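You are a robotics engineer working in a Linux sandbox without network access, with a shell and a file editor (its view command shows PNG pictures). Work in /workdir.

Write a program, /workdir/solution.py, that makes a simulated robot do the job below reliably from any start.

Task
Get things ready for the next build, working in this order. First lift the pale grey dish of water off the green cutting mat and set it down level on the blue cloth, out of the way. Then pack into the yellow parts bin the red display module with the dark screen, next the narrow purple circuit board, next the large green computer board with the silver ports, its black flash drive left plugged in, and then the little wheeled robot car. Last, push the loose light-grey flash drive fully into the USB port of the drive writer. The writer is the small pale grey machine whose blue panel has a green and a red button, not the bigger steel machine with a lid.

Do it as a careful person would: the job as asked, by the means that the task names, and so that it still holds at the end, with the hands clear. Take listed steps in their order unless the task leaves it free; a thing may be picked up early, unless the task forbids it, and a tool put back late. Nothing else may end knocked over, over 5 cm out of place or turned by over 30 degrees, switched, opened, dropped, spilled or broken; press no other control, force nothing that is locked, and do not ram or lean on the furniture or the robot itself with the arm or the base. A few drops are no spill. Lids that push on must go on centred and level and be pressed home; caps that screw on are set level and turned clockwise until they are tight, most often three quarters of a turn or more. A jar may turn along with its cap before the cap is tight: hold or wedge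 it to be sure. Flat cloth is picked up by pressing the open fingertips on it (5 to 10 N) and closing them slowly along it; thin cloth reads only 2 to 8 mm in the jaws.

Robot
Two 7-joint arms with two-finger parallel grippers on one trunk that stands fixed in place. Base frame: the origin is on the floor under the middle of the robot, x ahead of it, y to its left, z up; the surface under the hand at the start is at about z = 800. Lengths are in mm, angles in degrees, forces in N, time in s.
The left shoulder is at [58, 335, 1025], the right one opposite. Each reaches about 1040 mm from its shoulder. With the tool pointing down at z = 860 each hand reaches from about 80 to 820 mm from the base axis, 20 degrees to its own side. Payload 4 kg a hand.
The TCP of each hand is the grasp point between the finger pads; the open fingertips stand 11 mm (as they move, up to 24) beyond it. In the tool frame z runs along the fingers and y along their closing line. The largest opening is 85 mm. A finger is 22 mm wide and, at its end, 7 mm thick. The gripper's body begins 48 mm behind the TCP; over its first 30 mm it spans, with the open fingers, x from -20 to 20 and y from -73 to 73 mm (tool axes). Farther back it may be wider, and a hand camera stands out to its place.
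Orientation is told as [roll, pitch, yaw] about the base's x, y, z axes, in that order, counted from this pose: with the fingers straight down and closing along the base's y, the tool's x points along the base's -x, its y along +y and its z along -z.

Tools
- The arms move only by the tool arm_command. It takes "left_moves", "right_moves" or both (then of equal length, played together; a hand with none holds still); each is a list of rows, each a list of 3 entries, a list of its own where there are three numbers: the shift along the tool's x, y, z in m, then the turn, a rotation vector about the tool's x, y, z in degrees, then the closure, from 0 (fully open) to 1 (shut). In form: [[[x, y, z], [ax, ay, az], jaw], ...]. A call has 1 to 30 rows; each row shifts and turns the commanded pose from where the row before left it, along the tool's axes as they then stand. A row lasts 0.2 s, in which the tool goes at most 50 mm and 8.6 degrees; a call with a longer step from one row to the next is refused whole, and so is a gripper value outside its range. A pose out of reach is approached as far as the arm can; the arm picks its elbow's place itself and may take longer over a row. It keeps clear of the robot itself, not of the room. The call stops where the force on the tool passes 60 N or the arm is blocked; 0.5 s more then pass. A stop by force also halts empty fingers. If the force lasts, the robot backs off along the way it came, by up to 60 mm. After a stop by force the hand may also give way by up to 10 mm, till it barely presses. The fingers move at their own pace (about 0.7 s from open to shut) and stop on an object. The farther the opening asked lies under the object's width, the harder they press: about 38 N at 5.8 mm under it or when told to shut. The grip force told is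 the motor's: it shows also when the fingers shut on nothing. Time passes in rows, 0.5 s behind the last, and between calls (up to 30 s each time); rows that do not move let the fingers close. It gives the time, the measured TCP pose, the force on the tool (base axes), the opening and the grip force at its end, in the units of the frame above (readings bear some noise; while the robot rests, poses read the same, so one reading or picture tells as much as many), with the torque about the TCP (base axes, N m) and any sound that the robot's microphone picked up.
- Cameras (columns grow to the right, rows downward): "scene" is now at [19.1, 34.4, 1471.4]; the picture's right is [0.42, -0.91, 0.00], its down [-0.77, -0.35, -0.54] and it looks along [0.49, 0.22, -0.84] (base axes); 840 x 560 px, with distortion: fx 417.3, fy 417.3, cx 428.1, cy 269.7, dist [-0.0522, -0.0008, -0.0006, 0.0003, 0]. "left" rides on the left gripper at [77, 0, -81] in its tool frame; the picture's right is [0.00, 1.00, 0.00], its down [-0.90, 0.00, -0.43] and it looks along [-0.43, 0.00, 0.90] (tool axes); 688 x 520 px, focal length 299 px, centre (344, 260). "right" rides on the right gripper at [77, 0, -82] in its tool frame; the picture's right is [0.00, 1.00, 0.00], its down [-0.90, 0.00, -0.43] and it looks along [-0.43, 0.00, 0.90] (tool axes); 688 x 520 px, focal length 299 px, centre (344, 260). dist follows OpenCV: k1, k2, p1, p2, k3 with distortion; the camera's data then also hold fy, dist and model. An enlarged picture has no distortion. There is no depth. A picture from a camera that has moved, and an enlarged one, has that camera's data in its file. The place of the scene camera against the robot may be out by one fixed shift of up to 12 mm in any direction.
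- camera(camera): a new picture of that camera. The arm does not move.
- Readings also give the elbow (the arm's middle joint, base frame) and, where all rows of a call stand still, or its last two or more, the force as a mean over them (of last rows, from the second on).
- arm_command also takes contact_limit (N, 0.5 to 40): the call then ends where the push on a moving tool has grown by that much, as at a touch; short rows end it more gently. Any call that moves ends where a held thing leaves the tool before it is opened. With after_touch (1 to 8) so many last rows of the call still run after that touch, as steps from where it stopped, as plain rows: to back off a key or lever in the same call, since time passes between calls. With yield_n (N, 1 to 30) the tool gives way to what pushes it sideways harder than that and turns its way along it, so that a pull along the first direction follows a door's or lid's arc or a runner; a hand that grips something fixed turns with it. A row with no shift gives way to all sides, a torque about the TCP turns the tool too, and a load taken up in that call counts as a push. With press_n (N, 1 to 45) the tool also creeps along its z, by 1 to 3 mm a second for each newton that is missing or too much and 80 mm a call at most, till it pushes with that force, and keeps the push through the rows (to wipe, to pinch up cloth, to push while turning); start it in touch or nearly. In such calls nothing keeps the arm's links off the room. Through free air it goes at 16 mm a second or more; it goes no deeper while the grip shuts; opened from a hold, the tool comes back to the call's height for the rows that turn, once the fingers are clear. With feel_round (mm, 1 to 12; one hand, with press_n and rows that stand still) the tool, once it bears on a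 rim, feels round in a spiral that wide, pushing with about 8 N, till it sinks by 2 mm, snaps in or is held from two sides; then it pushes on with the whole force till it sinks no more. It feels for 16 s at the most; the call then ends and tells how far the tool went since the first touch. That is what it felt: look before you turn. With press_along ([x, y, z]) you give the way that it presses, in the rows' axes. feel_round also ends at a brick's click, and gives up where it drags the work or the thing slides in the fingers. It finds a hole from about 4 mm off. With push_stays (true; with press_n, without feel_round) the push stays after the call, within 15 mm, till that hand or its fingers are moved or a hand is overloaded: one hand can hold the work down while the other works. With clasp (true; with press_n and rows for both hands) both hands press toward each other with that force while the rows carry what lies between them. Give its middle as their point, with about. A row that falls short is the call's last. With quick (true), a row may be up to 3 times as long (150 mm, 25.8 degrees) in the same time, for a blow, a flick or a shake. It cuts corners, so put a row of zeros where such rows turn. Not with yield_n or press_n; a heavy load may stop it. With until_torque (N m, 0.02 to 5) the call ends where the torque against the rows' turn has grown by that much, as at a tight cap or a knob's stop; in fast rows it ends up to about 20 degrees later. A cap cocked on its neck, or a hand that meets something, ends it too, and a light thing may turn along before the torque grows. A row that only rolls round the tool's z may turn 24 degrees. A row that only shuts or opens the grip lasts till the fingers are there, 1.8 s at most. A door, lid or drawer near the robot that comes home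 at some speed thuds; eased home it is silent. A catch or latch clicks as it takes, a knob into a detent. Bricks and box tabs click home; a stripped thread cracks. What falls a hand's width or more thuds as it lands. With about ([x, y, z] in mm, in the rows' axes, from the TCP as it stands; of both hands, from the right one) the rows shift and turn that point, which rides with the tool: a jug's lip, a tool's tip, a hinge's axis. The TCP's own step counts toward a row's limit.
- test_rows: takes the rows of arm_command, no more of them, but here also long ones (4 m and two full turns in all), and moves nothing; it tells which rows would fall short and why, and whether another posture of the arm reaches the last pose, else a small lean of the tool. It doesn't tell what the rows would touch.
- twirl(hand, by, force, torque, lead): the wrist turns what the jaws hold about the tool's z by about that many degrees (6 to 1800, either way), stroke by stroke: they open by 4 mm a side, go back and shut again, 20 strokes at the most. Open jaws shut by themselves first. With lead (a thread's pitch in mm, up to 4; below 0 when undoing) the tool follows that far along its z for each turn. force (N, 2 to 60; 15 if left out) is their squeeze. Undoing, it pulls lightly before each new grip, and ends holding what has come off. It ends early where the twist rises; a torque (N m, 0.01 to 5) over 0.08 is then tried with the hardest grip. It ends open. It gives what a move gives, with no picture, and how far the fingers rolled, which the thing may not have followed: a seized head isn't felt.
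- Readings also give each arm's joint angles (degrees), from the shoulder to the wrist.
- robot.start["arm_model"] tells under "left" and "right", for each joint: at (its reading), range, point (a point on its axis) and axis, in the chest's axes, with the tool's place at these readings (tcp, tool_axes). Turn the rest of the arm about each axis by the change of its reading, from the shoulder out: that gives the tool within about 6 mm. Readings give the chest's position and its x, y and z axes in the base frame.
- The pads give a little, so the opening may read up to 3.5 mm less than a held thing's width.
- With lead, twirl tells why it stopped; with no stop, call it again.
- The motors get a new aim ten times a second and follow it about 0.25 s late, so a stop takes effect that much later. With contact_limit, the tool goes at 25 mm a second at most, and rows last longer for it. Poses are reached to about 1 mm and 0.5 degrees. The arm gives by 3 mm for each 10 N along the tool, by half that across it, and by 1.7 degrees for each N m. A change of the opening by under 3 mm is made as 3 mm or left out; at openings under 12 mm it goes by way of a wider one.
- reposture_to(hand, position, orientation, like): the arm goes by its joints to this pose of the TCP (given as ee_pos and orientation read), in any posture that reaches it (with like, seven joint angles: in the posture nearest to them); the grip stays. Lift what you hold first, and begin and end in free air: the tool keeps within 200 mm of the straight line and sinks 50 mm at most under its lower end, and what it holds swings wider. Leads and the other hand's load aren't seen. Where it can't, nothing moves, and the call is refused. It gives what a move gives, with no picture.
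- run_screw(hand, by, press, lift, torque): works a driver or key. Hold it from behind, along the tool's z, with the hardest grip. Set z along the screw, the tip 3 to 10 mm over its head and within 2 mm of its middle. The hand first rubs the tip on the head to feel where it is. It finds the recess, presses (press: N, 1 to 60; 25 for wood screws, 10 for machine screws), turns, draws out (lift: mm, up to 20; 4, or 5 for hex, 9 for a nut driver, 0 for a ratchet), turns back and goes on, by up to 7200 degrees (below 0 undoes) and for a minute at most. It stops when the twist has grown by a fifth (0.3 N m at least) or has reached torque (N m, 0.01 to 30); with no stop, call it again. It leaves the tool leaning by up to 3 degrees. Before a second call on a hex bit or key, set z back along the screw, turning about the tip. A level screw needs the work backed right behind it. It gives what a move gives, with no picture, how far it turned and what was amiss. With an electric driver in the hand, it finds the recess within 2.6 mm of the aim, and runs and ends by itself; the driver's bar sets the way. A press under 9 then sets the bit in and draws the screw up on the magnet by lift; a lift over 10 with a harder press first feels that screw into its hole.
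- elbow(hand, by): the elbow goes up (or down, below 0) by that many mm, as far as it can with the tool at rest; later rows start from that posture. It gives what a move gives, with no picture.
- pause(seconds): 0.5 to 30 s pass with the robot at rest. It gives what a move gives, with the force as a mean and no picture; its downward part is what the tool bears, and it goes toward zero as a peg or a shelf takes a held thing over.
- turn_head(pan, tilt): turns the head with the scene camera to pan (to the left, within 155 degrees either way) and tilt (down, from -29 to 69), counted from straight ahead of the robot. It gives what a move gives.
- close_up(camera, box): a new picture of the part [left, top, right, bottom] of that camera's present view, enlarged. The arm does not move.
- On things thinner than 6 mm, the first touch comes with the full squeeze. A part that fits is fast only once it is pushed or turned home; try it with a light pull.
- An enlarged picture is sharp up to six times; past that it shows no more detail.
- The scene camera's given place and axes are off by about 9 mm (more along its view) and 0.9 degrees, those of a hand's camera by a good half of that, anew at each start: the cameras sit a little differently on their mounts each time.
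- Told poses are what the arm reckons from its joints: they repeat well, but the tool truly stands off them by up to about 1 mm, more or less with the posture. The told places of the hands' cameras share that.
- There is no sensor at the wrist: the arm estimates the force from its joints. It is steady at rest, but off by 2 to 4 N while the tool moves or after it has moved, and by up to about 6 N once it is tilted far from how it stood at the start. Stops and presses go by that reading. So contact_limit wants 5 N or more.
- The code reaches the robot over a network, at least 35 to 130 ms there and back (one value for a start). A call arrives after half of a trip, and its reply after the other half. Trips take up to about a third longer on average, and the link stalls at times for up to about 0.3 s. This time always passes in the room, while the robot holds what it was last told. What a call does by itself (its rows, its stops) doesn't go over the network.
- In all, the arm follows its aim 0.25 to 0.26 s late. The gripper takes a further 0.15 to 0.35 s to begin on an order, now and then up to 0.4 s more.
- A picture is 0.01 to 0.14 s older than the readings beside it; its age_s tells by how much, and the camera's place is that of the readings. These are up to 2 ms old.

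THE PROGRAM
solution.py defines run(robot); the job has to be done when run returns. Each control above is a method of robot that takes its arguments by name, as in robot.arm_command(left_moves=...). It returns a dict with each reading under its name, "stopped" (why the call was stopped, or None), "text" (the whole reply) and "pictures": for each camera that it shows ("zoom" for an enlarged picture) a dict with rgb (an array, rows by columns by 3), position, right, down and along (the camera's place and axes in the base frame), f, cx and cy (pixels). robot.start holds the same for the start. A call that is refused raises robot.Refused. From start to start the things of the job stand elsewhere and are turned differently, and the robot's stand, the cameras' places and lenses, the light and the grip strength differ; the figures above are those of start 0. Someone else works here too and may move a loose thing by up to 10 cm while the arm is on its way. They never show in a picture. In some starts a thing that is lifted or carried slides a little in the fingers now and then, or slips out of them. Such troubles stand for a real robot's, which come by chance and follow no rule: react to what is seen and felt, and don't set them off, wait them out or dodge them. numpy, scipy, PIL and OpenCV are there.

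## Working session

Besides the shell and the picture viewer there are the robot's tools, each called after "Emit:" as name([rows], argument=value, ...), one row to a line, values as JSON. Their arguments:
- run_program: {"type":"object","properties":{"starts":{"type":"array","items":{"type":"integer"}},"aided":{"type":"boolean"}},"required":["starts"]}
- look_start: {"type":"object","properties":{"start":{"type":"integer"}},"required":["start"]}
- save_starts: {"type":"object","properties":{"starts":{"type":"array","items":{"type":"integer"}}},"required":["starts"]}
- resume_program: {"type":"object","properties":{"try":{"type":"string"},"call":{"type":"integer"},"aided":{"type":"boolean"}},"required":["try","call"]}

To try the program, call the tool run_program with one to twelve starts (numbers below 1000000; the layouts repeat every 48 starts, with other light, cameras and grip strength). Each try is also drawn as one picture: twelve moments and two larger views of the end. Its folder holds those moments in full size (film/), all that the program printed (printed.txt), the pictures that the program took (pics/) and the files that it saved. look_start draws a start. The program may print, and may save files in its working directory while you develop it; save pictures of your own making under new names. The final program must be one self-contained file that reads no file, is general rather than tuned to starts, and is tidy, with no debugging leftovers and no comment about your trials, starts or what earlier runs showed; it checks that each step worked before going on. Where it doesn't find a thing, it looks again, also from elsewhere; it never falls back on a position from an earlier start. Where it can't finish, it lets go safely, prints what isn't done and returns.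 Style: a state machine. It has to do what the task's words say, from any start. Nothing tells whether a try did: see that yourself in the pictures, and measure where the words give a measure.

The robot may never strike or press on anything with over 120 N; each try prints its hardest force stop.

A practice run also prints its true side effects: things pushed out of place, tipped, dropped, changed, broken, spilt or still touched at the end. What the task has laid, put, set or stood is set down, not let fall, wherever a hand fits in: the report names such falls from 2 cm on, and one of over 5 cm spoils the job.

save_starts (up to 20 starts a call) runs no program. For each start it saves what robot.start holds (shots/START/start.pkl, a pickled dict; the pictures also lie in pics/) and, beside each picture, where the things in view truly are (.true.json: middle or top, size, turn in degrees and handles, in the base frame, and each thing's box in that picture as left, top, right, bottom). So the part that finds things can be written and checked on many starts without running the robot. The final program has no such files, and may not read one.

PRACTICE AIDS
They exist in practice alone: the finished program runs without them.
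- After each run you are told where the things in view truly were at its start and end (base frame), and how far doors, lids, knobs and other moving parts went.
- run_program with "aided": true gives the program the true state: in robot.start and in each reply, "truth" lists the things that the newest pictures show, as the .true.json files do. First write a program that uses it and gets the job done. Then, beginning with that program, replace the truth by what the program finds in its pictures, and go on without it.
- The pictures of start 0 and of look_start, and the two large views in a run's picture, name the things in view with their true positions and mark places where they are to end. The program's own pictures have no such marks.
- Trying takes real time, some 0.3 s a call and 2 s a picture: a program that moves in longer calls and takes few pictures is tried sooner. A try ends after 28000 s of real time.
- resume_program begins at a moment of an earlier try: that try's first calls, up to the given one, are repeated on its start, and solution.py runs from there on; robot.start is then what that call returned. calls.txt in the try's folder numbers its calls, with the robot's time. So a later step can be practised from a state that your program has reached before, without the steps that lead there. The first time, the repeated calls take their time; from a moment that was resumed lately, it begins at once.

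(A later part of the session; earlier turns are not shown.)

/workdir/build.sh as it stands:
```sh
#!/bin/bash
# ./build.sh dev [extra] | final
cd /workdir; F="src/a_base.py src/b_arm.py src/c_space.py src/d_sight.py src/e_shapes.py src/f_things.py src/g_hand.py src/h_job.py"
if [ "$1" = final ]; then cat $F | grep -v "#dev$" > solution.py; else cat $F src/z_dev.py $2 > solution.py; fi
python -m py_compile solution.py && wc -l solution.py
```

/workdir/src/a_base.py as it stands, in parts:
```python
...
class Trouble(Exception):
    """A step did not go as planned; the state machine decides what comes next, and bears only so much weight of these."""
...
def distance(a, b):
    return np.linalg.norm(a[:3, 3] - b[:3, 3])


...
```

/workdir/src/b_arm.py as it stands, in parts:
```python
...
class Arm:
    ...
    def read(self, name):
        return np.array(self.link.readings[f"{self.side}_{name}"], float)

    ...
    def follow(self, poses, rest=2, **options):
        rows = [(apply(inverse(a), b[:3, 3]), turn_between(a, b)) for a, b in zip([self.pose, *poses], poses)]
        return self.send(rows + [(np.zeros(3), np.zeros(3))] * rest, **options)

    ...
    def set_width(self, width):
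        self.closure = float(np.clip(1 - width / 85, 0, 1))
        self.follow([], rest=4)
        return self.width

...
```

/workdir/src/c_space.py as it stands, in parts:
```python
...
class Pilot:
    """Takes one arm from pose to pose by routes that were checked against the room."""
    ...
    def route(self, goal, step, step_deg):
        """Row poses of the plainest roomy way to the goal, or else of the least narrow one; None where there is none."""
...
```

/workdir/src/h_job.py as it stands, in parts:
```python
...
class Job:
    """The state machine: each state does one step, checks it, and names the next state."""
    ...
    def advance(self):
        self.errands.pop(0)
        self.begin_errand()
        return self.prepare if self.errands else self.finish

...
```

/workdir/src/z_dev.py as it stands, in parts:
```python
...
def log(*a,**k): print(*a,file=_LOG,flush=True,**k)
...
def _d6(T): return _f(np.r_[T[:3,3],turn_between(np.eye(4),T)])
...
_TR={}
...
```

```bash
cd /workdir; cat > src/x9.py <<'EOF'

# ---- experiment (practice only): open the jaws once on the way, to exercise the recovery
_RNG=np.random.default_rng(int(abs(hash(str(_t.time())))%2**31))
_DROPPED=set(); _JOB=[None]
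_travel=Pilot.travel
def travel(self,goal,step=40,step_deg=8):
    job=_JOB[0]; hand=job.hand
    if hand and hand.held and hand.pilot is self and hand.loaded and hand.held.name not in _DROPPED and distance(goal,self.arm.pose)>80 and (hand.held is not job.things.drive or _RNG.random()<0.6):
        way=self.route(goal,step,step_deg)
        if way:
            _DROPPED.add(hand.held.name); k=int(len(way)*_RNG.random()); arm=self.arm
            if k: arm.follow(way[:k],rest=0)
            log('## FORCED DROP',hand.held.name,k,len(way),_d6(hand.load_pose))
            arm.set_width(min(85,arm.width+14)); arm.set_width(0)
            raise Trouble('forced drop')
    return _travel(self,goal,step,step_deg)
Pilot.travel=travel
def _tr(name):
    key={'display module':'display module','purple circuit board':'microcontroller board','green computer board':'single-board computer','robot car':'robot car','flash drive':'flash drive'}[name]
    for k,t in _TR.items():
        if k.startswith(key): log('   TRUTH',k,{a:b for a,b in t.items() if a not in('name','box','size','handles')})
_seek=Job.seek
def seek(self):
    th=self.thing
    try: return _seek(self)
    finally: log('   SEEK ->',th.name,[n for n,v in globals().items() if v is th.shape][0],_d6(th.pose)); _tr(th.name)
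seek.__name__='seek'
Job.seek=seek
_giveup=Job.give_up
def give_up(self):
    _giveup(self)
    if len(self.errands)>1 and self.link.readings['time_s']<2200: return self.advance()
Job.give_up=give_up
def run(robot):
    job=Job(robot); _JOB[0]=job; job.errands.pop(0); job.finish=lambda:None
    job.run()
    print('t',job.link.readings['time_s'],'left',[t.name for t in job.errands])
EOF
./build.sh dev src/x9.py; cat src/d_sight.py | sed -n 1,260p
```

```text
2233 solution.py


# ---------------------------------------------------------------- finding known shapes in pictures

# How far a fit may shift a thing along x, y, z and turn it about them.
SLIDING = (99, 99, 0.2, 0.1, 0.1, 99)
STANDING = (99, 99, 3, 1, 1, 99)
LYING = (99, 99, 8, 5, 5, 99)

Fit = collections.namedtuple("Fit", "shape pose rating delta normal")


def most_likely(fits):
    return max(fits, key=lambda fit: fit.rating)


class Face:
    """A level, rounded rectangle of one colour, as the top of a part that stands on the thing."""

    def __init__(self, xs, ys, z, colour, radius=0.0, corners=None, edges=True):
        self.z, self.colour, self.edges = z, colour, edges
        if corners is None:
            arc = np.radians(np.linspace(0, 90, 6 if radius else 1))
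            pivots = [(xs[1] - radius, ys[1] - radius), (xs[0] + radius, ys[1] - radius),
                      (xs[0] + radius, ys[0] + radius), (xs[1] - radius, ys[0] + radius)]
            corners = [(x + radius * np.cos(a), y + radius * np.sin(a))
                       for k, (x, y) in enumerate(pivots) for a in arc + k * np.pi / 2]
        self.corners = np.array(corners, float)

    def border(self, spacing):
        """Evenly spaced points round the face, and the border's direction at each."""
        loop = np.vstack([self.corners, self.corners[:1]])
        run = np.r_[0, np.cumsum(np.linalg.norm(np.diff(loop, axis=0), axis=1))]
        count = max(8, int(run[-1] / spacing))
        marks = (np.arange(count) + 0.5) * run[-1] / count
        behind, points, ahead = (np.column_stack([np.interp(marks + d, run, loop[:, 0]),
                                                  np.interp(marks + d, run, loop[:, 1]), np.full(count, self.z)])
                                 for d in (-0.05, 0, 0.05))
        return points, unit(ahead - behind)


def disc(x, y, radius, z, colour):
    return Face((x - radius, x + radius), (y - radius, y + radius), z, colour, radius)


def sample(image, pixels):
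    pixels = np.ascontiguousarray(pixels, np.float32).reshape(len(pixels), -1, 2)
    return cv2.remap(image, pixels[..., 0], pixels[..., 1], cv2.INTER_LINEAR, borderMode=cv2.BORDER_REPLICATE)


def tones(rgb):
    """Colour values on a scale on which an edge counts alike in light and in shade."""
    return 40 * np.log(np.asarray(rgb, np.float32) + 30)


def colour_gaps(found, expected):
    """By how much colours differ in tint, and in brightness."""
    off = np.log(found + 12.0) - np.log(expected + 12.0)
    light = off.mean(axis=-1)
    return np.linalg.norm(off - light[..., None], axis=-1), light


def edge_field(image):
    """Edge directions as doubled-angle vectors, of length near one wherever there is a clear edge."""
    smooth = cv2.GaussianBlur(tones(image), (0, 0), 0.9)
    gx, gy = (cv2.Sobel(smooth, -1, *order, scale=1 / 8) for order in ((1, 0), (0, 1)))
    xx, yy, xy = (gx * gx).sum(axis=2), (gy * gy).sum(axis=2), (gx * gy).sum(axis=2)
    return np.dstack([xx - yy, 2 * xy]) / (xx + yy + 9)[..., None]


class Shape:
    """How a thing looks from above: faces in its own frame, whose origin is the middle of its underside.

    `grain` is the size of its finest detail, and `sure` the match from which it counts as seen.
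    """

    least_shown = 0.2

    def __init__(self, faces, grain, sure=0.4, slope=0.0, lines=()):
        self.grain, self.sure, self.slope = grain, sure, slope
        self.radius = max(np.linalg.norm(face.corners, axis=1).max() for face in faces)
        size = int(4 * self.radius) + 9
        self.owner = np.full((size, size), -1, np.int32)
        for k, face in enumerate(faces):
            cv2.fillPoly(self.owner, [np.round(16 * (2 * face.corners + size // 2)).astype(np.int32)], k, shift=4)
        self.tops = np.array([face.z for face in faces] + [-99.0])
        borders = [face.border(1.5 * grain) for face in faces if face.edges]
        for start, end in np.array(lines, float).reshape(-1, 2, 3):
            points = np.linspace(start, end, int(np.linalg.norm(end - start) / grain / 1.5) + 2)
            borders.append((points, np.tile(unit(end - start), (len(points), 1))))
        self.points, self.tangents = (self.tilted(np.vstack(part)) for part in zip(*borders))
        ticks = np.arange(-self.radius, self.radius, 2.3 * grain)
        grid = np.array(list(itertools.product(ticks, ticks)))
        owners = self.owner_at(grid)
        inside = np.array([k >= 0 and faces[k].colour is not None for k in owners])
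        self.spots = self.tilted(np.column_stack([grid, self.tops[owners]])[inside])
        self.colours = np.array([faces[k].colour for k in owners[inside]], float)
        self.weights = np.bincount(owners[inside])[owners[inside]] ** -0.6

    def tilted(self, points):
        return points + self.slope * points[:, :1] * UP

    def owner_at(self, points):
        size = len(self.owner)
        cells = np.clip(np.round(2 * points[..., :2] + size // 2).astype(int), 0, size - 1)
        return self.owner[cells[..., 1], cells[..., 0]]

    def exposed(self, points, eye):
        """Which points no higher part of the thing hides from an eye in the thing's frame."""
        way = points[:, None] + unit(eye - points)[:, None] * np.geomspace(2, 120, 14)[:, None]
        return np.all(self.tops[self.owner_at(way)] + self.slope * way[..., 0] < way[..., 2] + 0.3, axis=1)

    def shown(self, points, view, place):
        return self.exposed(points, apply(inverse(place), view.pose[:3, 3])) & view.shows(apply(place, points))

    def likeness(self, view, place):
        """From 0 to 1, how well the colours in the picture suit the thing at this pose."""
        seen = self.shown(self.spots, view, place)
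        if seen.sum() < 0.5 * self.least_shown * len(seen):
            return 0.0
        found = sample(view.rgb, view.project(apply(place, self.spots[seen])))[:, 0]
        tint, light = colour_gaps(found, self.colours[seen])
        light -= np.clip(np.median(light), -0.6, 0.5)
        return np.average(np.exp(-(tint / 0.3) ** 2 - (light / 0.7) ** 2), weights=self.weights[seen])

    def stencil(self, place, eye, level, size):
        """The thing's edges as an eye sees them against a level plane, for matching with an edge field."""
        seen = self.exposed(self.points, apply(inverse(place), eye))
        ends = apply(place, [self.points[seen], self.points[seen] + 0.1 * self.tangents[seen]])
        ends = ends + (level - ends[..., 2:]) * (eye - ends) / (eye[2] - ends[..., 2:])
        along = unit(ends[1] - ends[0])
        cells = np.clip(np.round(ends[0] / self.grain).astype(int) + size, 0, 2 * size)
        stencil = np.zeros((2 * size + 1, 2 * size + 1, 2), np.float32)
        np.add.at(stencil, (cells[:, 1], cells[:, 0]),
                  np.column_stack([along[:, 1] ** 2 - along[:, 0] ** 2, -2 * along[:, 0] * along[:, 1]]))
        return stencil / int(seen.sum())

    def guesses(self, view, frame, half, turns, rest, count=40):
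        """Poses on the plane of a frame at which the picture's edges run like the thing's, the likeliest first."""
        margin, level = self.radius + 20 * self.grain, np.median(apply(rest, self.points)[:, 2])
        half = self.grain * np.ceil((np.broadcast_to(half, 2) + margin) / self.grain)
        flat, inside = view.flatten(frame @ pose((0, 0, level)), half, 1 / self.grain)
        field = edge_field(flat) * cv2.erode(inside.astype(np.uint8), np.ones((5, 5), np.uint8))[..., None]
        size, eye = int(margin / self.grain) - 1, apply(inverse(frame), view.pose[:3, 3])
        step = np.degrees(1.8 * self.grain / self.radius)
        best, best_yaw = -1.0, 0.0
        for yaw in np.linspace(-turns, turns, int(2 * turns / step) + 2):
            score = cv2.matchTemplate(field, self.stencil(upright(0, 0, 0, yaw) @ rest, eye, level, size), cv2.TM_CCORR)
            best, best_yaw = np.maximum(score, best), np.where(score > best, yaw, best_yaw)
        rows, columns = np.nonzero(best == cv2.dilate(best, np.ones((5, 5), np.uint8)))
        found = []
        for k in np.argsort(-best[rows, columns])[:count]:
            x, y = (np.array([columns[k], rows[k]]) + size) * self.grain - half
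            for flip in (0, 180) if turns == 180 else (0,):
                place = frame @ upright(x, y, 0, best_yaw[rows[k], columns[k]] + flip) @ rest
                found.append((best[rows[k], columns[k]] * self.likeness(view, place), place))
        return [place for _, place in sorted(found, key=lambda pair: -pair[0])]

    def edges_near(self, view, place, reach):
        """For the thing's visible border points: the nearest clear edge across each, in pixels."""
        seen = self.shown(self.points, view, place)
        points = apply(place, self.points[seen])
        pixels = view.project(points)
        along = unit(view.project(points + 0.1 * self.tangents[seen] @ place[:3, :3].T) - pixels)
        across = along[:, ::-1] * [1, -1]
        scale = view.focal[0] / distance(view.pose, place)
        reach = max(1.5, reach * scale)
        offsets = np.linspace(-reach, reach, 25)
        width = max(0.7, 0.12 * self.grain * scale, reach / 8)
        profiles = [sum(sample(view.tones, (pixels + side * along)[:, None] + (offsets + d)[:, None] * across[:, None])
                        for side in np.array([-0.5, 0, 0.5]) * self.grain * scale) / 3 for d in (width, -width)]
        strength = np.linalg.norm(profiles[0] - profiles[1], axis=2)
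        peaks = (strength[:, 1:-1] >= strength[:, :-2]) & (strength[:, 1:-1] > strength[:, 2:])
        pick = 1 + np.argmax(peaks * strength[:, 1:-1] * np.exp(-(offsets[1:-1] / reach) ** 2), axis=1)
        before, top, after = (strength[np.arange(len(pick)), pick + d] for d in (-1, 0, 1))
        offset = offsets[pick] + (reach / 24) * np.clip((after - before) / (2 * top - before - after + 1e-6), -1, 1)
        weight = peaks.any(axis=1) * top ** 2 / (top ** 2 + 25)
        return self.points[seen], pixels + offset[:, None] * across, across / scale, weight, offset / scale

    def fit(self, views, place, play, pivot, delta=np.zeros(6)):
        """The pose nearby that suits the edges best; `play` is how far it may shift and turn in the pivot's axes."""
        mount, firmness = inverse(pivot) @ place, np.diag(1 / np.square(play))
        for reach in self.grain * np.array([2.5, 1.5, 1.0, 0.7]):
            found = [(view, *self.edges_near(view, nudged(pivot, delta) @ mount, reach)) for view in views
                     if self.shown(self.points, view, nudged(pivot, delta) @ mount).sum() > 8]
            for _ in range(3):
                normal, pull = firmness, firmness @ delta
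                places = [nudged(pivot, delta + d) @ mount for d in np.vstack([np.zeros(6), 0.01 * np.eye(6)])]
                for view, points, pixels, across, weight, _ in found:
                    misses = np.array([((view.project(apply(p, points)) - pixels) * across).sum(axis=1) for p in places])
                    slopes = (misses[1:] - misses[0]) / 0.01
                    pulls = slopes * weight / (1 + (misses[0] / (0.35 * reach)) ** 2) / self.grain ** 2
                    normal, pull = normal + pulls @ slopes.T, pull + pulls @ misses[0]
                delta = delta - np.linalg.solve(normal, pull)
        place = nudged(pivot, delta) @ mount
        return Fit(self, place, self.rating(views[0], place), delta, normal)

    def polish(self, views, place, play, pivot):
        """Fit, and fit again from both sides along the directions that the pictures pin down least."""
        best = self.fit(views, place, play, pivot)
        for _ in range(4):
            strengths, ways = np.linalg.eigh(best.normal)
            hops = [side * way * min(12 / np.sqrt(strength), 8) for strength, way in zip(strengths[:3], ways.T)
                    for side in (1, -1)]
            other = most_likely(self.fit(views, place, play, pivot, best.delta + hop) for hop in hops)
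            if other.rating < best.rating + 0.04:
                break
            best = other
        return best

    def rating(self, view, place):
        """How well the colours, and the edges of either direction, bear the pose out; from 1 on, the thing is seen."""
        if self.shown(self.points, view, place).sum() < self.least_shown * len(self.points):
            return 0.0
        _, _, across, weight, offset = self.edges_near(view, place, 1.5 * self.grain)
        blur = np.hypot(0.5 * self.grain, 0.7 * distance(view.pose, place) / view.focal[0])
        across, met = unit(across), weight * np.exp(-(offset / blur) ** 2)
        found, expected = (np.linalg.det((across.T * share) @ across) for share in (met, 1.0))
        return np.sqrt(max(found, 0) / (expected + 5) * self.likeness(view, place)) / self.sure

    def find(self, view, frame, half, turns=180, rest=np.eye(4), play=STANDING, pivot=None):
        """The best fit within `half` of the frame's origin, for the thing lying on the frame's plane as `rest` says."""
        starts = [(place, play, place @ inverse(rest) if pivot is None else pivot)
                  for place in [frame @ rest, *self.guesses(view, frame, half, turns, rest)[:4]]]
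        start = max(starts, key=lambda start: self.fit([view], *start).rating)
        return (self.fit if play is SLIDING else self.polish)([view], *start)


class Slab(Shape):
    """A flat thing with two like faces, which may be seen from any side; `rims` are the faces whose sides show."""

    least_shown = 0.1

    def __init__(self, rims, faces, grain, sure, thickness, lines):
        super().__init__(rims + faces, grain, sure)
        self.middle = thickness / 2
        mirror = pose((0, 0, thickness), np.diag([1.0, 1.0, -1.0]))
        across = [np.linspace((x, y, mirror[2, 3] - z), (x, y, z), 5) for x, y, z in lines]
        self.points = np.vstack([self.points, apply(mirror, self.points), *across])
        self.tangents = np.vstack([self.tangents, self.tangents, np.tile(UP, (5 * len(lines), 1))])
        self.spots = np.vstack([self.spots, apply(mirror, self.spots)])
        self.colours, self.weights = np.vstack([self.colours] * 2), np.tile(self.weights, 2)
        for face in rims:
            points = face.border(2 * grain)[0] * [1, 1, 0] + self.middle * UP
            self.spots = np.vstack([self.spots, points])
            self.colours = np.vstack([self.colours, np.tile(face.colour, (len(points), 1))])
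            self.weights = np.r_[self.weights, np.full(len(points), len(points) ** -0.6)]

    def exposed(self, points, eye):
        way = points[:, None] + unit(eye - points)[:, None] * np.geomspace(1.2, 50, 14)[:, None]
        return np.all(np.abs(way[..., 2] - self.middle) > self.tops[self.owner_at(way)] - self.middle - 0.3, axis=1)


def changed_cells(before, after):
    """Where two flattened pictures of one place differ by more than grain and thin slivers."""
    tint, light = colour_gaps(*(cv2.GaussianBlur(flat.astype(np.float32), (0, 0), 0.8) for flat in (before, after)))
    changed = (tint > 0.14) | (np.abs(light - np.median(light)) > 0.3)
    return cv2.morphologyEx(changed.astype(np.uint8), cv2.MORPH_OPEN, np.ones((3, 3), np.uint8))
```

```bash
cd /workdir; python - <<'EOF'
p='src/x9.py'; s=open(p).read()
s=s.replace("def run(robot):\n","def run(robot):\n    global _RNG; _RNG=np.random.default_rng(_SEED+int(abs(10*sum(robot.start['left_ee_pos'])+robot.start['pictures']['scene']['rgb'][::50,::50].sum())))\n").replace("_RNG=np.random.default_rng(int(abs(hash(str(_t.time())))%2**31))","_SEED=1")
open(p,'w').write(s)
EOF
./build.sh dev src/x9.py
```

```text
2234 solution.py
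```

Emit:
run_program(starts=[0,1,3,4], aided=true)

```text
start 0: the program ran to its end; ended at 1270 s after 511 calls; force stops 0; side effects: touch sensor came off; picture: runs/022_start0/film.png
truly, at the start (base frame, mm): water dish middle [570.0, 195.0, 819.0], turned 0.0 degrees; screen cloth middle [377.0, 348.0, 801.0], its own corners [[261.0, 457.0, 801.0], [267.0, 239.0, 802.0], [487.0, 244.0, 801.0], [481.0, 461.0, 801.0]], 100% lying open; display module middle [686.0, 43.0, 809.0], turned -78.0 degrees; board bin top [381.0, -195.0, 804.0], turned -169.0 degrees; microcontroller board middle [639.0, 48.0, 814.0], turned -79.0 degrees; single-board computer middle [618.0, -14.0, 816.0], turned 62.0 degrees; robot car middle [710.0, 175.0, 818.0], turned -93.0 degrees; flash drive writer middle [962.0, 64.0, 839.0], turned -107.0 degrees; parts bin middle [381.0, -195.0, 862.0], turned -169.0 degrees; probe lead middle [522.0, -245.0, 815.0]; multimeter dial middle [577.0, -250.0, 839.0], turned to 0.0 degrees (shut 0.0, open 120.0); multimeter middle [589.0, -250.0, 820.0], turned -90.0 degrees; ultrasonic distance sensor middle [648.0, -81.0, 818.0], turned -79.0 degrees; small lithium cell middle [635.0, -122.0, 805.0], turned -86.0 degrees; servo motor middle [545.0, 335.0, 813.0], turned -55.0 degrees; charger module middle [669.0, -109.0, 808.0], turned -108.0 degrees
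truly, at the end (base frame, mm): water dish middle [570.0, 195.0, 819.0], turned 0.0 degrees; screen cloth middle [377.0, 348.0, 801.0], its own corners [[261.0, 457.0, 801.0], [267.0, 239.0, 802.0], [487.0, 244.0, 801.0], [481.0, 461.0, 801.0]], 100% lying open; display module middle [371.0, -254.0, 807.0], turned -171.0 degrees; board bin top [381.0, -195.0, 804.0], turned -169.0 degrees; microcontroller board middle [395.0, -110.0, 811.0], turned -169.0 degrees; single-board computer middle [361.0, -183.0, 817.0], turned 103.0 degrees; robot car middle [386.0, -214.0, 829.0], turned -166.0 degrees; flash drive writer middle [962.0, 64.0, 839.0], turned -107.0 degrees; flash drive middle [942.0, 107.0, 854.0], turned -107.0 degrees; write button middle [931.0, 65.0, 832.0], slid to -0.0 (shut 0.0, open 3.0); erase button middle [921.0, 34.0, 832.0], slid to -0.0 (shut 0.0, open 3.0); sound module middle [774.0, -5.0, 812.0], turned -34.0 degrees; jumper wire middle [755.0, -4.0, 812.0]; reflow plate cord middle [989.0, 292.0, 807.0]; cutting mat middle [674.0, 50.0, 801.0], turned -90.0 degrees; small steel bracket middle [751.0, -52.0, 803.0], turned -80.0 degrees
truly, parts that move: multimeter dial turns from 0 (shut) to 120 (open) degrees: 0 at the start, 0 to 0 on the way, 0 at the end; vice jaw slides from 0 (shut) to 30 (open) mm: 0 at the start, 0 to 0 on the way, 0 at the end; left robot wheel turns from 0 (shut) to 360 (open) degrees: -0 at the start, -18.5 to 2.5 on the way, -18.5 at the end; task lamp arm turns from 0 (shut) to 50 (open) degrees: 0 at the start, 0 to 0 on the way, 0 at the end; robot power switch slides from 0 (shut) to 8 (open) mm: 0 at the start, 0 to 0 on the way, 0 at the end; wake key slides from 0 (shut) to 0 (open) mm: -0 at the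 start, -0 to -0 on the way, -0 at the end; vice screw turns from 0 (shut) to 1800 (open) degrees: 0 at the start, 0 to 0 on the way, 0 at the end; right robot wheel turns from 0 (shut) to 360 (open) degrees: -0 at the start, -15.2 to -0 on the way, -15.2 at the end
deliver: forced drop
drag: the display module had to be drawn into the open
drag: the display module had to be drawn into the open
approach: the purple circuit board is no longer where it was
deliver: forced drop
dispatch: the green computer board has left the fingers
deliver: forced drop
grasp: the fingers did not get round the green computer board
grasp: the fingers did not get round the green computer board
grasp: the fingers did not get round the green computer board
drag: the green computer board had to be drawn into the open
deliver: forced drop
t 1269.5 left []

start 1: the program ran to its end; ended at 1109 s after 374 calls; force stops 0; side effects: none; picture: runs/022_start1/film.png
truly, at the start (base frame, mm): water dish middle [570.0, 195.0, 819.0], turned 0.0 degrees; screen cloth middle [377.0, 348.0, 801.0], its own corners [[261.0, 457.0, 801.0], [267.0, 239.0, 802.0], [487.0, 244.0, 801.0], [481.0, 461.0, 801.0]], 100% lying open; display module middle [686.0, 43.0, 809.0], turned -78.0 degrees; board bin top [350.0, -171.0, 804.0], turned -146.0 degrees; microcontroller board middle [639.0, 48.0, 814.0], turned -79.0 degrees; single-board computer middle [618.0, -14.0, 816.0], turned 62.0 degrees; robot car middle [710.0, 175.0, 818.0], turned -93.0 degrees; flash drive writer middle [931.0, -82.0, 839.0], turned -6.0 degrees; parts bin middle [350.0, -171.0, 862.0], turned -146.0 degrees; multimeter dial middle [577.0, -250.0, 839.0], turned to 0.0 degrees (shut 0.0, open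 120.0); probe lead middle [522.0, -245.0, 815.0]; ultrasonic distance sensor middle [648.0, -81.0, 818.0], turned -79.0 degrees; multimeter middle [589.0, -250.0, 820.0], turned -90.0 degrees; small lithium cell middle [635.0, -122.0, 805.0], turned -86.0 degrees; touch sensor middle [607.0, 42.0, 808.0], turned -79.0 degrees; flash drive middle [667.0, -39.0, 822.0], turned 62.0 degrees
truly, at the end (base frame, mm): water dish middle [567.0, 195.0, 819.0], turned -1.0 degrees; screen cloth middle [377.0, 348.0, 801.0], its own corners [[261.0, 457.0, 801.0], [267.0, 239.0, 802.0], [487.0, 244.0, 801.0], [481.0, 461.0, 801.0]], 100% lying open; display module middle [372.0, -230.0, 807.0], turned -145.0 degrees; board bin top [351.0, -173.0, 804.0], turned -145.0 degrees; microcontroller board middle [285.0, -119.0, 810.0], turned -145.0 degrees; single-board computer middle [332.0, -165.0, 816.0], turned 125.0 degrees; robot car middle [362.0, -185.0, 830.0], turned -143.0 degrees; flash drive writer middle [931.0, -82.0, 839.0], turned -6.0 degrees; board brush middle [570.0, -615.0, 817.0], turned -10.0 degrees; vice jaw middle [570.0, 443.0, 826.0], slid to 0.0 (shut 0.0, open 30.0); meter probe middle [522.0, -388.0, 805.0], turned -90.0 degrees; board vice middle [570.0, 470.0, 820.0], turned -90.0 degrees; motor driver module middle [336.0, -211.0, 845.0], turned -143.0 degrees; lithium cell middle [580.0, -548.0, 812.0], turned -90.0 degrees; lithium cell middle [580.0, -514.0, 812.0], turned -90.0 degrees; lithium cell middle [580.0, -480.0, 812.0], turned -90.0 degrees
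truly, parts that move: multimeter dial turns from 0 (shut) to 120 (open) degrees: 0 at the start, 0 to 0 on the way, 0 at the end; vice jaw slides from 0 (shut) to 30 (open) mm: 0 at the start, 0 to 0 on the way, 0 at the end; left robot wheel turns from 0 (shut) to 360 (open) degrees: -0 at the start, -11.9 to 3.6 on the way, -8.2 at the end; robot power switch slides from 0 (shut) to 8 (open) mm: 0 at the start, 0 to 0 on the way, 0 at the end; task lamp arm turns from 0 (shut) to 50 (open) degrees: 0 at the start, 0 to 0 on the way, 0 at the end; wake key slides from 0 (shut) to 0 (open) mm: -0 at the start, -0 to -0 on the way, -0 at the end; right robot wheel turns from 0 (shut) to 360 (open) degrees: -0 at the start, -21.5 to -0 on the way, -21.5 at the end; power supply switch turns from -24 (shut) to 24 (open) degrees: -24 at the start, -24 to -24 on the way, -24 at the end
deliver: forced drop
deliver: forced drop
deliver: forced drop
deliver: forced drop
hand_over: forced drop
drag: the flash drive cannot be drawn into the open
drag: the flash drive cannot be drawn into the open
drag: the flash drive cannot be drawn into the open
drag: the flash drive cannot be drawn into the open
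not done: the flash drive is not at the drive writer
t 1109.0 left ['flash drive']

start 3: the program ran to its end; ended at 1139 s after 389 calls; force stops 0; side effects: robot car was dropped, not set down; robot car was let fall 11 cm into its place; picture: runs/022_start3/film.png
truly, at the start (base frame, mm): water dish middle [470.0, 245.0, 819.0], turned 0.0 degrees; screen cloth middle [277.0, 398.0, 801.0], its own corners [[161.0, 507.0, 801.0], [167.0, 289.0, 802.0], [387.0, 294.0, 801.0], [381.0, 511.0, 801.0]], 100% lying open; display module middle [586.0, 93.0, 809.0], turned -78.0 degrees; board bin top [266.0, -82.0, 804.0], turned -31.0 degrees; microcontroller board middle [539.0, 98.0, 814.0], turned -79.0 degrees; single-board computer middle [518.0, 36.0, 816.0], turned 62.0 degrees; robot car middle [594.0, 264.0, 818.0], turned -87.0 degrees; flash drive writer middle [820.0, -23.0, 839.0], turned -166.0 degrees; multimeter dial middle [477.0, -200.0, 839.0], turned to 0.0 degrees (shut 0.0, open 120.0); probe lead middle [422.0, -195.0, 815.0]; multimeter middle [489.0, -200.0, 820.0], turned -90.0 degrees; ultrasonic distance sensor middle [548.0, -31.0, 818.0], turned -79.0 degrees; small lithium cell middle [535.0, -72.0, 805.0], turned -86.0 degrees; parts bin middle [266.0, -82.0, 862.0], turned -31.0 degrees; charger module middle [569.0, -59.0, 808.0], turned -108.0 degrees; flash drive middle [567.0, 11.0, 822.0], turned 62.0 degrees
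truly, at the end (base frame, mm): water dish middle [470.0, 245.0, 819.0], turned 0.0 degrees; screen cloth middle [277.0, 398.0, 801.0], its own corners [[161.0, 507.0, 801.0], [167.0, 289.0, 802.0], [387.0, 294.0, 801.0], [381.0, 511.0, 801.0]], 100% lying open; display module middle [290.0, -24.0, 807.0], turned 146.0 degrees; board bin top [267.0, -81.0, 804.0], turned -31.0 degrees; microcontroller board middle [195.0, -134.0, 811.0], turned -32.0 degrees; single-board computer middle [250.0, -86.0, 810.0], turned -121.0 degrees; robot car middle [276.0, -62.0, 832.0], turned 152.0 degrees; flash drive writer middle [820.0, -23.0, 839.0], turned -166.0 degrees; flash drive middle [847.0, 16.0, 854.0], turned -166.0 degrees; erase button middle [774.0, -4.0, 832.0], slid to -0.0 (shut 0.0, open 3.0); write button middle [805.0, 4.0, 832.0], slid to -0.0 (shut 0.0, open 3.0); flash drive writer plug middle [945.0, 0.0, 885.0], turned -90.0 degrees; sound module middle [674.0, 45.0, 812.0], turned -34.0 degrees; jumper plug middle [655.0, -3.0, 806.0], turned -76.0 degrees; jumper wire middle [654.0, 46.0, 812.0]; small steel bracket middle [651.0, -2.0, 803.0], turned -79.0 degrees
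truly, parts that move: multimeter dial turns from 0 (shut) to 120 (open) degrees: 0 at the start, 0 to 0 on the way, 0 at the end; vice jaw slides from 0 (shut) to 30 (open) mm: 0 at the start, 0 to 0 on the way, 0 at the end; vice screw turns from 0 (shut) to 1800 (open) degrees: 0 at the start, 0 to 0 on the way, 0 at the end; left robot wheel turns from 0 (shut) to 360 (open) degrees: -0 at the start, -4.6 to 1.7 on the way, -4.6 at the end; task lamp arm turns from 0 (shut) to 50 (open) degrees: 0 at the start, 0 to 0 on the way, 0 at the end; robot power switch slides from 0 (shut) to 8 (open) mm: 0 at the start, 0 to 0 on the way, 0 at the end; right robot wheel turns from 0 (shut) to 360 (open) degrees: -0 at the start, -0 to 0.1 on the way, 0.1 at the end; wake key slides from 0 (shut) to 0 (open) mm: -0 at the start, -0 to -0 on the way, -0 at the end
deliver: forced drop
deliver: forced drop
drag: the purple circuit board had to be drawn into the open
deliver: forced drop
approach: the green computer board is no longer where it was
deliver: forced drop
t 1138.5 left []

start 4: the program ran to its end; ended at 847 s after 342 calls; force stops 0; side effects: none; picture: runs/022_start4/film.png
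truly, at the start (base frame, mm): water dish middle [520.0, 195.0, 819.0], turned 0.0 degrees; screen cloth middle [327.0, 348.0, 801.0], its own corners [[211.0, 457.0, 801.0], [217.0, 239.0, 802.0], [437.0, 244.0, 801.0], [431.0, 461.0, 801.0]], 100% lying open; display module middle [636.0, 43.0, 809.0], turned -78.0 degrees; board bin top [312.0, -256.0, 804.0], turned -70.0 degrees; microcontroller board middle [589.0, 48.0, 814.0], turned -79.0 degrees; single-board computer middle [568.0, -14.0, 816.0], turned 62.0 degrees; robot car middle [671.0, 204.0, 818.0], turned -93.0 degrees; flash drive writer middle [856.0, 23.0, 839.0], turned -97.0 degrees; servo motor middle [495.0, 335.0, 813.0], turned -55.0 degrees; parts bin middle [312.0, -256.0, 862.0], turned -70.0 degrees; left robot wheel middle [614.0, 235.0, 822.0], turned to -0.0 degrees (shut 0.0, open 360.0); relay middle [565.0, 335.0, 809.0], turned -80.0 degrees; vice screw middle [520.0, 401.0, 822.0], turned to 0.0 degrees (shut 0.0, open 1800.0); touch sensor middle [557.0, 42.0, 808.0], turned -79.0 degrees; probe lead middle [472.0, -245.0, 815.0]; multimeter dial middle [527.0, -250.0, 839.0], turned to 0.0 degrees (shut 0.0, open 120.0)
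truly, at the end (base frame, mm): water dish middle [520.0, 195.0, 819.0], turned 0.0 degrees; screen cloth middle [327.0, 348.0, 801.0], its own corners [[211.0, 457.0, 801.0], [217.0, 239.0, 802.0], [437.0, 244.0, 801.0], [431.0, 461.0, 801.0]], 100% lying open; display module middle [367.0, -248.0, 807.0], turned -72.0 degrees; board bin top [312.0, -256.0, 804.0], turned -70.0 degrees; microcontroller board middle [247.0, -312.0, 811.0], turned -69.0 degrees; single-board computer middle [291.0, -247.0, 813.0], turned 21.0 degrees; robot car middle [331.0, -252.0, 833.0], turned -70.0 degrees; flash drive writer middle [856.0, 23.0, 839.0], turned -97.0 degrees; flash drive middle [830.0, 62.0, 854.0], turned 83.0 degrees; write button middle [826.0, 18.0, 832.0], slid to -0.0 (shut 0.0, open 3.0); sound module middle [721.0, 0.0, 812.0], turned -15.0 degrees; jumper wire middle [699.0, -3.0, 812.0]; erase button middle [822.0, -14.0, 832.0], slid to -0.0 (shut 0.0, open 3.0); cutting mat middle [624.0, 50.0, 801.0], turned -90.0 degrees; small steel bracket middle [700.0, -52.0, 803.0], turned -80.0 degrees; perforated circuit board middle [591.0, -2.0, 809.0], turned -79.0 degrees
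truly, parts that move: left robot wheel turns from 0 (shut) to 360 (open) degrees: -0 at the start, -6.4 to 1.2 on the way, -5.7 at the end; vice screw turns from 0 (shut) to 1800 (open) degrees: 0 at the start, 0 to 0 on the way, 0 at the end; multimeter dial turns from 0 (shut) to 120 (open) degrees: 0 at the start, 0 to 0 on the way, 0 at the end; vice jaw slides from 0 (shut) to 30 (open) mm: 0 at the start, 0 to 0 on the way, 0 at the end; task lamp arm turns from 0 (shut) to 50 (open) degrees: 0 at the start, 0 to 0 on the way, 0 at the end; robot power switch slides from 0 (shut) to 8 (open) mm: 0 at the start, 0 to 0 on the way, 0 at the end; wake key slides from 0 (shut) to 0 (open) mm: -0 at the start, -0 to -0 on the way, -0 at the end; right robot wheel turns from 0 (shut) to 360 (open) degrees: -0 at the start, -8.3 to -0 on the way, -8.3 at the end
deliver: forced drop
deliver: forced drop
deliver: forced drop
deliver: forced drop
hand_over: forced drop
t 847.1 left []
```

```bash
cd /workdir; for s in 0 1 3 4; do echo "=== $s"; grep -E "FORCED|SEEK|TRUTH|TROUBLE|ERROR|changes|bin gain|== (drag|advance|relay|give_up)" runs/022_start$s/log.txt | cut -c1-220; done
```

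```text
=== 0
## FORCED DROP display module 1 22 662.9 55.7 889.1 -0.8 -1.5 -77.3
!! TROUBLE forced drop
   changes [([678.0, 51.0], 54)] hint [663.  56.]
   SEEK -> display module DISPLAY 673.9 58.3 804.0 -0.0 0.0 -88.5
   TRUTH display module {'centre': [662.0, 58.0, 815.0], 'yaw': -87.0, 'tilt': 16, 'foot_top_z': [798.0, 831.0]}
== drag display module call 95 real 280
!! TROUBLE the display module had to be drawn into the open
   changes [([662.0, 51.0], 68)] hint [662.  58.]
   SEEK -> display module DISPLAY 658.1 61.5 804.0 -0.0 0.0 -85.3
   TRUTH display module {'centre': [645.0, 61.0, 814.0], 'yaw': -84.0, 'tilt': 17, 'foot_top_z': [798.0, 831.0]}
== drag display module call 123 real 386
!! TROUBLE the display module had to be drawn into the open
   changes [([655.0, 53.0], 75), ([583.0, -31.0], 30)] hint [644.  61.]
   SEEK -> display module DISPLAY 617.9 62.8 816.0 4.5 4.5 -90.7
   TRUTH display module {'centre': [618.0, 62.0, 818.0], 'yaw': -91.0, 'tilt': 3, 'foot_top_z': [810.0, 827.0]}
== advance display module call 180 real 563
!! TROUBLE the purple circuit board is no longer where it was
   changes [] hint [637.  47.]
   SEEK -> purple circuit board PURPLE_BOARD 615.0 62.0 804.0 -0.0 0.0 -48.7
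   TRUTH microcontroller board {'centre': [615.0, 62.0, 814.0], 'yaw': -49.0, 'tilt': 0, 'foot_top_z': [807.0, 821.0]}
## FORCED DROP purple circuit board 8 15 515.0 -15.0 946.4 12.4 0.3 -21.6
!! TROUBLE forced drop
   changes [([491.0, -66.0], 30), ([615.0, 61.0], 35)] hint [515. -15.]
   SEEK -> purple circuit board PURPLE_BOARD 477.4 -80.9 797.4 -2.2 -0.4 31.2
   TRUTH microcontroller board {'centre': [479.0, -80.0, 807.0], 'yaw': 31.0, 'tilt': 0, 'foot_top_z': [800.0, 815.0]}
== advance purple circuit board call 256 real 753
!! TROUBLE the green computer board has left the fingers
   changes [([655.0, -32.0], 30), ([573.0, -5.0], 30)] hint [616. -17.]
   SEEK -> green computer board GREEN_BOARD 620.8 -18.3 803.9 0.0 0.0 -24.4
   TRUTH single-board computer {'centre': [619.0, -18.0, 816.0], 'yaw': 66.0, 'tilt': 90, 'foot_top_z': [807.0, 825.0]}
## FORCED DROP green computer board 0 14 619.4 -18.2 871.0 -1.0 -3.1 -24.4
!! TROUBLE forced drop
   changes [([638.0, -21.0], 76)] hint [619. -18.]
   SEEK -> green computer board GREEN_BOARD 627.5 -24.6 804.0 0.0 0.0 -20.5
   TRUTH single-board computer {'centre': [625.0, -24.0, 816.0], 'yaw': 70.0, 'tilt': 90, 'foot_top_z': [807.0, 825.0]}
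!! TROUBLE the fingers did not get round the green computer board
   changes [([638.0, -22.0], 76)] hint [626. -24.]
   SEEK -> green computer board GREEN_BOARD 627.6 -24.8 804.0 0.0 0.0 -20.5
   TRUTH single-board computer {'centre': [625.0, -25.0, 816.0], 'yaw': 70.0, 'tilt': 90, 'foot_top_z': [807.0, 825.0]}
!! TROUBLE the fingers did not get round the green computer board
   changes [([638.0, -22.0], 76)] hint [626. -24.]
   SEEK -> green computer board GREEN_BOARD 627.6 -24.9 804.0 0.0 0.0 -20.5
   TRUTH single-board computer {'centre': [625.0, -25.0, 816.0], 'yaw': 70.0, 'tilt': 90, 'foot_top_z': [807.0, 825.0]}
!! TROUBLE the fingers did not get round the green computer board
   changes [([640.0, -22.0], 75)] hint [626. -24.]
   SEEK -> green computer board GREEN_BOARD 627.7 -24.9 804.0 0.0 0.0 -20.6
   TRUTH single-board computer {'centre': [626.0, -25.0, 816.0], 'yaw': 70.0, 'tilt': 90, 'foot_top_z': [807.0, 825.0]}
== drag green computer board call 366 real 1021
!! TROUBLE the green computer board had to be drawn into the open
   changes [([625.0, -16.0], 78)] hint [626. -25.]
   SEEK -> green computer board GREEN_BOARD 602.4 -10.0 803.9 0.0 0.0 -20.5
   TRUTH single-board computer {'centre': [600.0, -10.0, 816.0], 'yaw': 70.0, 'tilt': 90, 'foot_top_z': [807.0, 825.0]}
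== advance green computer board call 407 real 1117
## FORCED DROP robot car 10 22 584.4 30.0 946.4 -0.9 -3.9 -122.4
!! TROUBLE forced drop
   changes [([660.0, 78.0], 150)] hint [585.  30.]
   SEEK -> robot car CAR 585.4 25.1 804.0 0.0 0.0 -128.2
   TRUTH robot car {'centre': [586.0, 24.0, 820.0], 'yaw': -128.0, 'tilt': 3, 'foot_top_z': [800.0, 840.0]}
== advance robot car call 464 real 1243
== advance flash drive call 511 real 1338
=== 1
## FORCED DROP display module 0 19 686.5 44.9 875.5 0.7 1.2 -76.9
!! TROUBLE forced drop
   changes [([684.0, 75.0], 30), ([709.0, 10.0], 30)] hint [687.  44.]
   SEEK -> display module DISPLAY 691.2 38.4 804.0 0.0 0.0 -76.3
   TRUTH display module {'centre': [687.0, 38.0, 809.0], 'yaw': -76.0, 'tilt': 6, 'foot_top_z': [799.0, 820.0]}
== advance display module call 117 real 319
## FORCED DROP purple circuit board 7 18 536.5 0.4 949.2 -2.3 7.8 -97.2
!! TROUBLE forced drop
   changes [([493.0, 5.0], 32), ([643.0, 46.0], 34)] hint [536.   0.]
   SEEK -> purple circuit board PURPLE_BACK 489.1 5.4 804.0 -0.0 -0.0 -117.4
   TRUTH microcontroller board {'centre': [491.0, 5.0, 806.0], 'yaw': -117.0, 'tilt': 177, 'foot_top_z': [797.0, 815.0]}
== advance purple circuit board call 171 real 428
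## FORCED DROP green computer board 5 15 562.7 -41.4 943.1 0.4 0.8 -16.4
!! TROUBLE forced drop
   changes [([625.0, -20.0], 80)] hint [563. -42.]
   SEEK -> green computer board GREEN_BOARD 596.1 -28.7 809.9 -7.0 0.8 -10.0
   TRUTH single-board computer {'centre': [595.0, -27.0, 820.0], 'yaw': 81.0, 'tilt': 90, 'foot_top_z': [807.0, 833.0]}
== advance green computer board call 230 real 580
## FORCED DROP robot car 5 21 667.7 134.3 946.5 0.9 -1.1 -98.8
!! TROUBLE forced drop
   changes [([706.0, 156.0], 109), ([528.0, 171.0], 30)] hint [669. 134.]
   SEEK -> robot car CAR 679.0 137.9 804.0 -0.0 0.0 -103.9
   TRUTH robot car {'centre': [676.0, 138.0, 820.0], 'yaw': -106.0, 'tilt': 3, 'foot_top_z': [801.0, 839.0]}
== advance robot car call 283 real 692
## FORCED DROP flash drive 7 8 526.0 -234.2 1009.5 0.3 0.3 20.5
!! TROUBLE forced drop
   changes [([746.0, -230.0], 30)] hint [ 527. -236.]
   SEEK -> flash drive DRIVE 477.6 -236.2 804.7 1.7 -3.2 53.0
   TRUTH flash drive writer {'centre': [931.0, -82.0, 839.0], 'yaw': -6.0, 'tilt': 0, 'foot_top_z': [800.0, 878.0]}
   TRUTH flash drive0 {'centre': [477.0, -237.0, 803.0], 'yaw': 143.0, 'tilt': 90, 'foot_top_z': [800.0, 807.0]}
== drag flash drive call 316 real 864
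!! TROUBLE the flash drive cannot be drawn into the open
   changes [([746.0, -229.0], 30)] hint [ 477. -237.]
   SEEK -> flash drive DRIVE 477.2 -237.5 803.7 0.8 1.0 53.1
   TRUTH flash drive writer {'centre': [931.0, -82.0, 839.0], 'yaw': -6.0, 'tilt': 0, 'foot_top_z': [800.0, 878.0]}
   TRUTH flash drive0 {'centre': [477.0, -237.0, 803.0], 'yaw': 143.0, 'tilt': 90, 'foot_top_z': [800.0, 807.0]}
== drag flash drive call 335 real 1078
!! TROUBLE the flash drive cannot be drawn into the open
   changes [([746.0, -230.0], 30)] hint [ 478. -237.]
   SEEK -> flash drive DRIVE 477.4 -237.6 804.1 0.8 1.7 53.2
   TRUTH flash drive writer {'centre': [931.0, -82.0, 839.0], 'yaw': -6.0, 'tilt': 0, 'foot_top_z': [800.0, 878.0]}
   TRUTH flash drive0 {'centre': [477.0, -237.0, 803.0], 'yaw': 143.0, 'tilt': 90, 'foot_top_z': [800.0, 807.0]}
== drag flash drive call 352 real 1256
!! TROUBLE the flash drive cannot be drawn into the open
   changes [([746.0, -229.0], 30)] hint [ 478. -237.]
   SEEK -> flash drive DRIVE 477.2 -238.0 803.4 1.2 1.4 53.2
   TRUTH flash drive writer {'centre': [931.0, -82.0, 839.0], 'yaw': -6.0, 'tilt': 0, 'foot_top_z': [800.0, 878.0]}
   TRUTH flash drive0 {'centre': [477.0, -237.0, 803.0], 'yaw': 143.0, 'tilt': 90, 'foot_top_z': [800.0, 807.0]}
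== drag flash drive call 370 real 1407
!! TROUBLE the flash drive cannot be drawn into the open
== give_up flash drive call 374 real 1494
=== 3
## FORCED DROP display module 12 29 422.4 107.6 951.1 2.9 8.9 -116.9
!! TROUBLE forced drop
   changes [([412.0, 80.0], 45), ([594.0, 94.0], 44)] hint [423. 107.]
   SEEK -> display module DISPLAY 410.1 83.2 803.0 2.0 1.8 -114.7
   TRUTH display module {'centre': [410.0, 83.0, 804.0], 'yaw': -115.0, 'tilt': 3, 'foot_top_z': [795.0, 813.0]}
== advance display module call 124 real 342
## FORCED DROP purple circuit board 9 18 392.9 -1.6 946.5 -10.5 3.1 -58.3
!! TROUBLE forced drop
   changes [([541.0, 99.0], 34)] hint [393.  -1.]
   bin gain 0
   SEEK -> purple circuit board PURPLE_BOARD 392.9 2.9 798.8 -1.4 0.1 -10.0
   TRUTH microcontroller board {'centre': [394.0, 3.0, 807.0], 'yaw': -10.0, 'tilt': 0, 'foot_top_z': [800.0, 815.0]}
== drag purple circuit board call 168 real 544
!! TROUBLE the purple circuit board had to be drawn into the open
   changes [([398.0, 32.0], 31), ([541.0, 99.0], 34)] hint [394.   2.]
   SEEK -> purple circuit board PURPLE_BOARD 394.8 31.0 799.5 -5.8 -0.2 -10.2
   TRUTH microcontroller board {'centre': [395.0, 32.0, 807.0], 'yaw': -10.0, 'tilt': 0, 'foot_top_z': [800.0, 815.0]}
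== advance purple circuit board call 225 real 745
## FORCED DROP green computer board 8 15 393.1 -20.6 941.4 -0.1 0.2 -29.3
!! TROUBLE forced drop
   changes [([502.0, 57.0], 100)] hint [394. -20.]
   SEEK -> green computer board GREEN_BACK 443.0 79.8 822.4 9.2 -9.4 -87.5
   TRUTH single-board computer {'centre': [437.0, 77.0, 809.0], 'yaw': -178.0, 'tilt': 83, 'foot_top_z': [794.0, 824.0]}
!! TROUBLE the green computer board is no longer where it was
   changes [([502.0, 57.0], 100)] hint [443.  80.]
   SEEK -> green computer board GREEN_BACK 437.5 76.7 802.5 -1.6 -6.1 -86.8
   TRUTH single-board computer {'centre': [437.0, 77.0, 809.0], 'yaw': -178.0, 'tilt': 83, 'foot_top_z': [794.0, 824.0]}
== advance green computer board call 307 real 1251
## FORCED DROP robot car 24 25 273.8 -67.1 944.8 -0.8 -5.7 148.6
!! TROUBLE forced drop
   changes [([292.0, -66.0], 79), ([611.0, 267.0], 76)] hint [274. -68.]
   SEEK -> robot car CAR 275.9 -62.0 807.5 0.2 4.3 151.1
   TRUTH robot car {'centre': [276.0, -62.0, 832.0], 'yaw': 152.0, 'tilt': 6, 'foot_top_z': [810.0, 855.0]}
== advance robot car call 348 real 1325
== advance flash drive call 389 real 1419
=== 4
## FORCED DROP display module 7 20 496.4 55.1 950.9 4.1 -1.0 -76.1
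!! TROUBLE forced drop
   changes [([475.0, 38.0], 48), ([646.0, 43.0], 45)] hint [496.  55.]
   SEEK -> display module DISPLAY 472.6 40.3 804.0 0.0 0.0 -100.1
   TRUTH display module {'centre': [473.0, 41.0, 805.0], 'yaw': -102.0, 'tilt': 8, 'foot_top_z': [793.0, 818.0]}
== advance display module call 113 real 307
## FORCED DROP purple circuit board 1 21 588.7 47.6 900.8 0.0 -0.2 -78.8
!! TROUBLE forced drop
   changes [] hint [589.  48.]
   SEEK -> purple circuit board PURPLE_BOARD 592.1 47.6 804.0 0.0 -0.0 -82.4
   TRUTH microcontroller board {'centre': [589.0, 48.0, 814.0], 'yaw': -83.0, 'tilt': 0, 'foot_top_z': [807.0, 821.0]}
== advance purple circuit board call 167 real 422
## FORCED DROP green computer board 3 17 566.7 -14.9 943.3 -0.3 1.1 -28.2
!! TROUBLE forced drop
   changes [] hint [567. -14.]
   SEEK -> green computer board GREEN_BOARD 574.4 -16.1 804.0 0.0 0.0 -27.8
   TRUTH single-board computer {'centre': [570.0, -16.0, 816.0], 'yaw': 63.0, 'tilt': 90, 'foot_top_z': [807.0, 825.0]}
== advance green computer board call 221 real 538
## FORCED DROP robot car 5 23 633.4 156.4 946.8 -0.1 -0.1 -90.6
!! TROUBLE forced drop
   changes [([671.0, 183.0], 101)] hint [634. 157.]
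   SEEK -> robot car CAR 637.6 158.6 804.0 -0.0 0.0 -90.2
   TRUTH robot car {'centre': [637.0, 158.0, 818.0], 'yaw': -90.0, 'tilt': 0, 'foot_top_z': [803.0, 834.0]}
== advance robot car call 273 real 636
## FORCED DROP flash drive 9 18 593.0 -83.7 920.1 43.3 18.6 -5.6
!! TROUBLE forced drop
   changes [([685.0, -22.0], 30), ([699.0, -227.0], 30)] hint [593. -84.]
   SEEK -> flash drive DRIVE 682.1 -22.7 808.3 -0.6 -0.5 -18.6
   TRUTH flash drive writer {'centre': [856.0, 23.0, 839.0], 'yaw': -97.0, 'tilt': 0, 'foot_top_z': [800.0, 878.0]}
   TRUTH flash drive0 {'centre': [312.0, -298.0, 819.0], 'yaw': 21.0, 'tilt': 90, 'foot_top_z': [816.0, 823.0]}
== advance flash drive call 342 real 846
```

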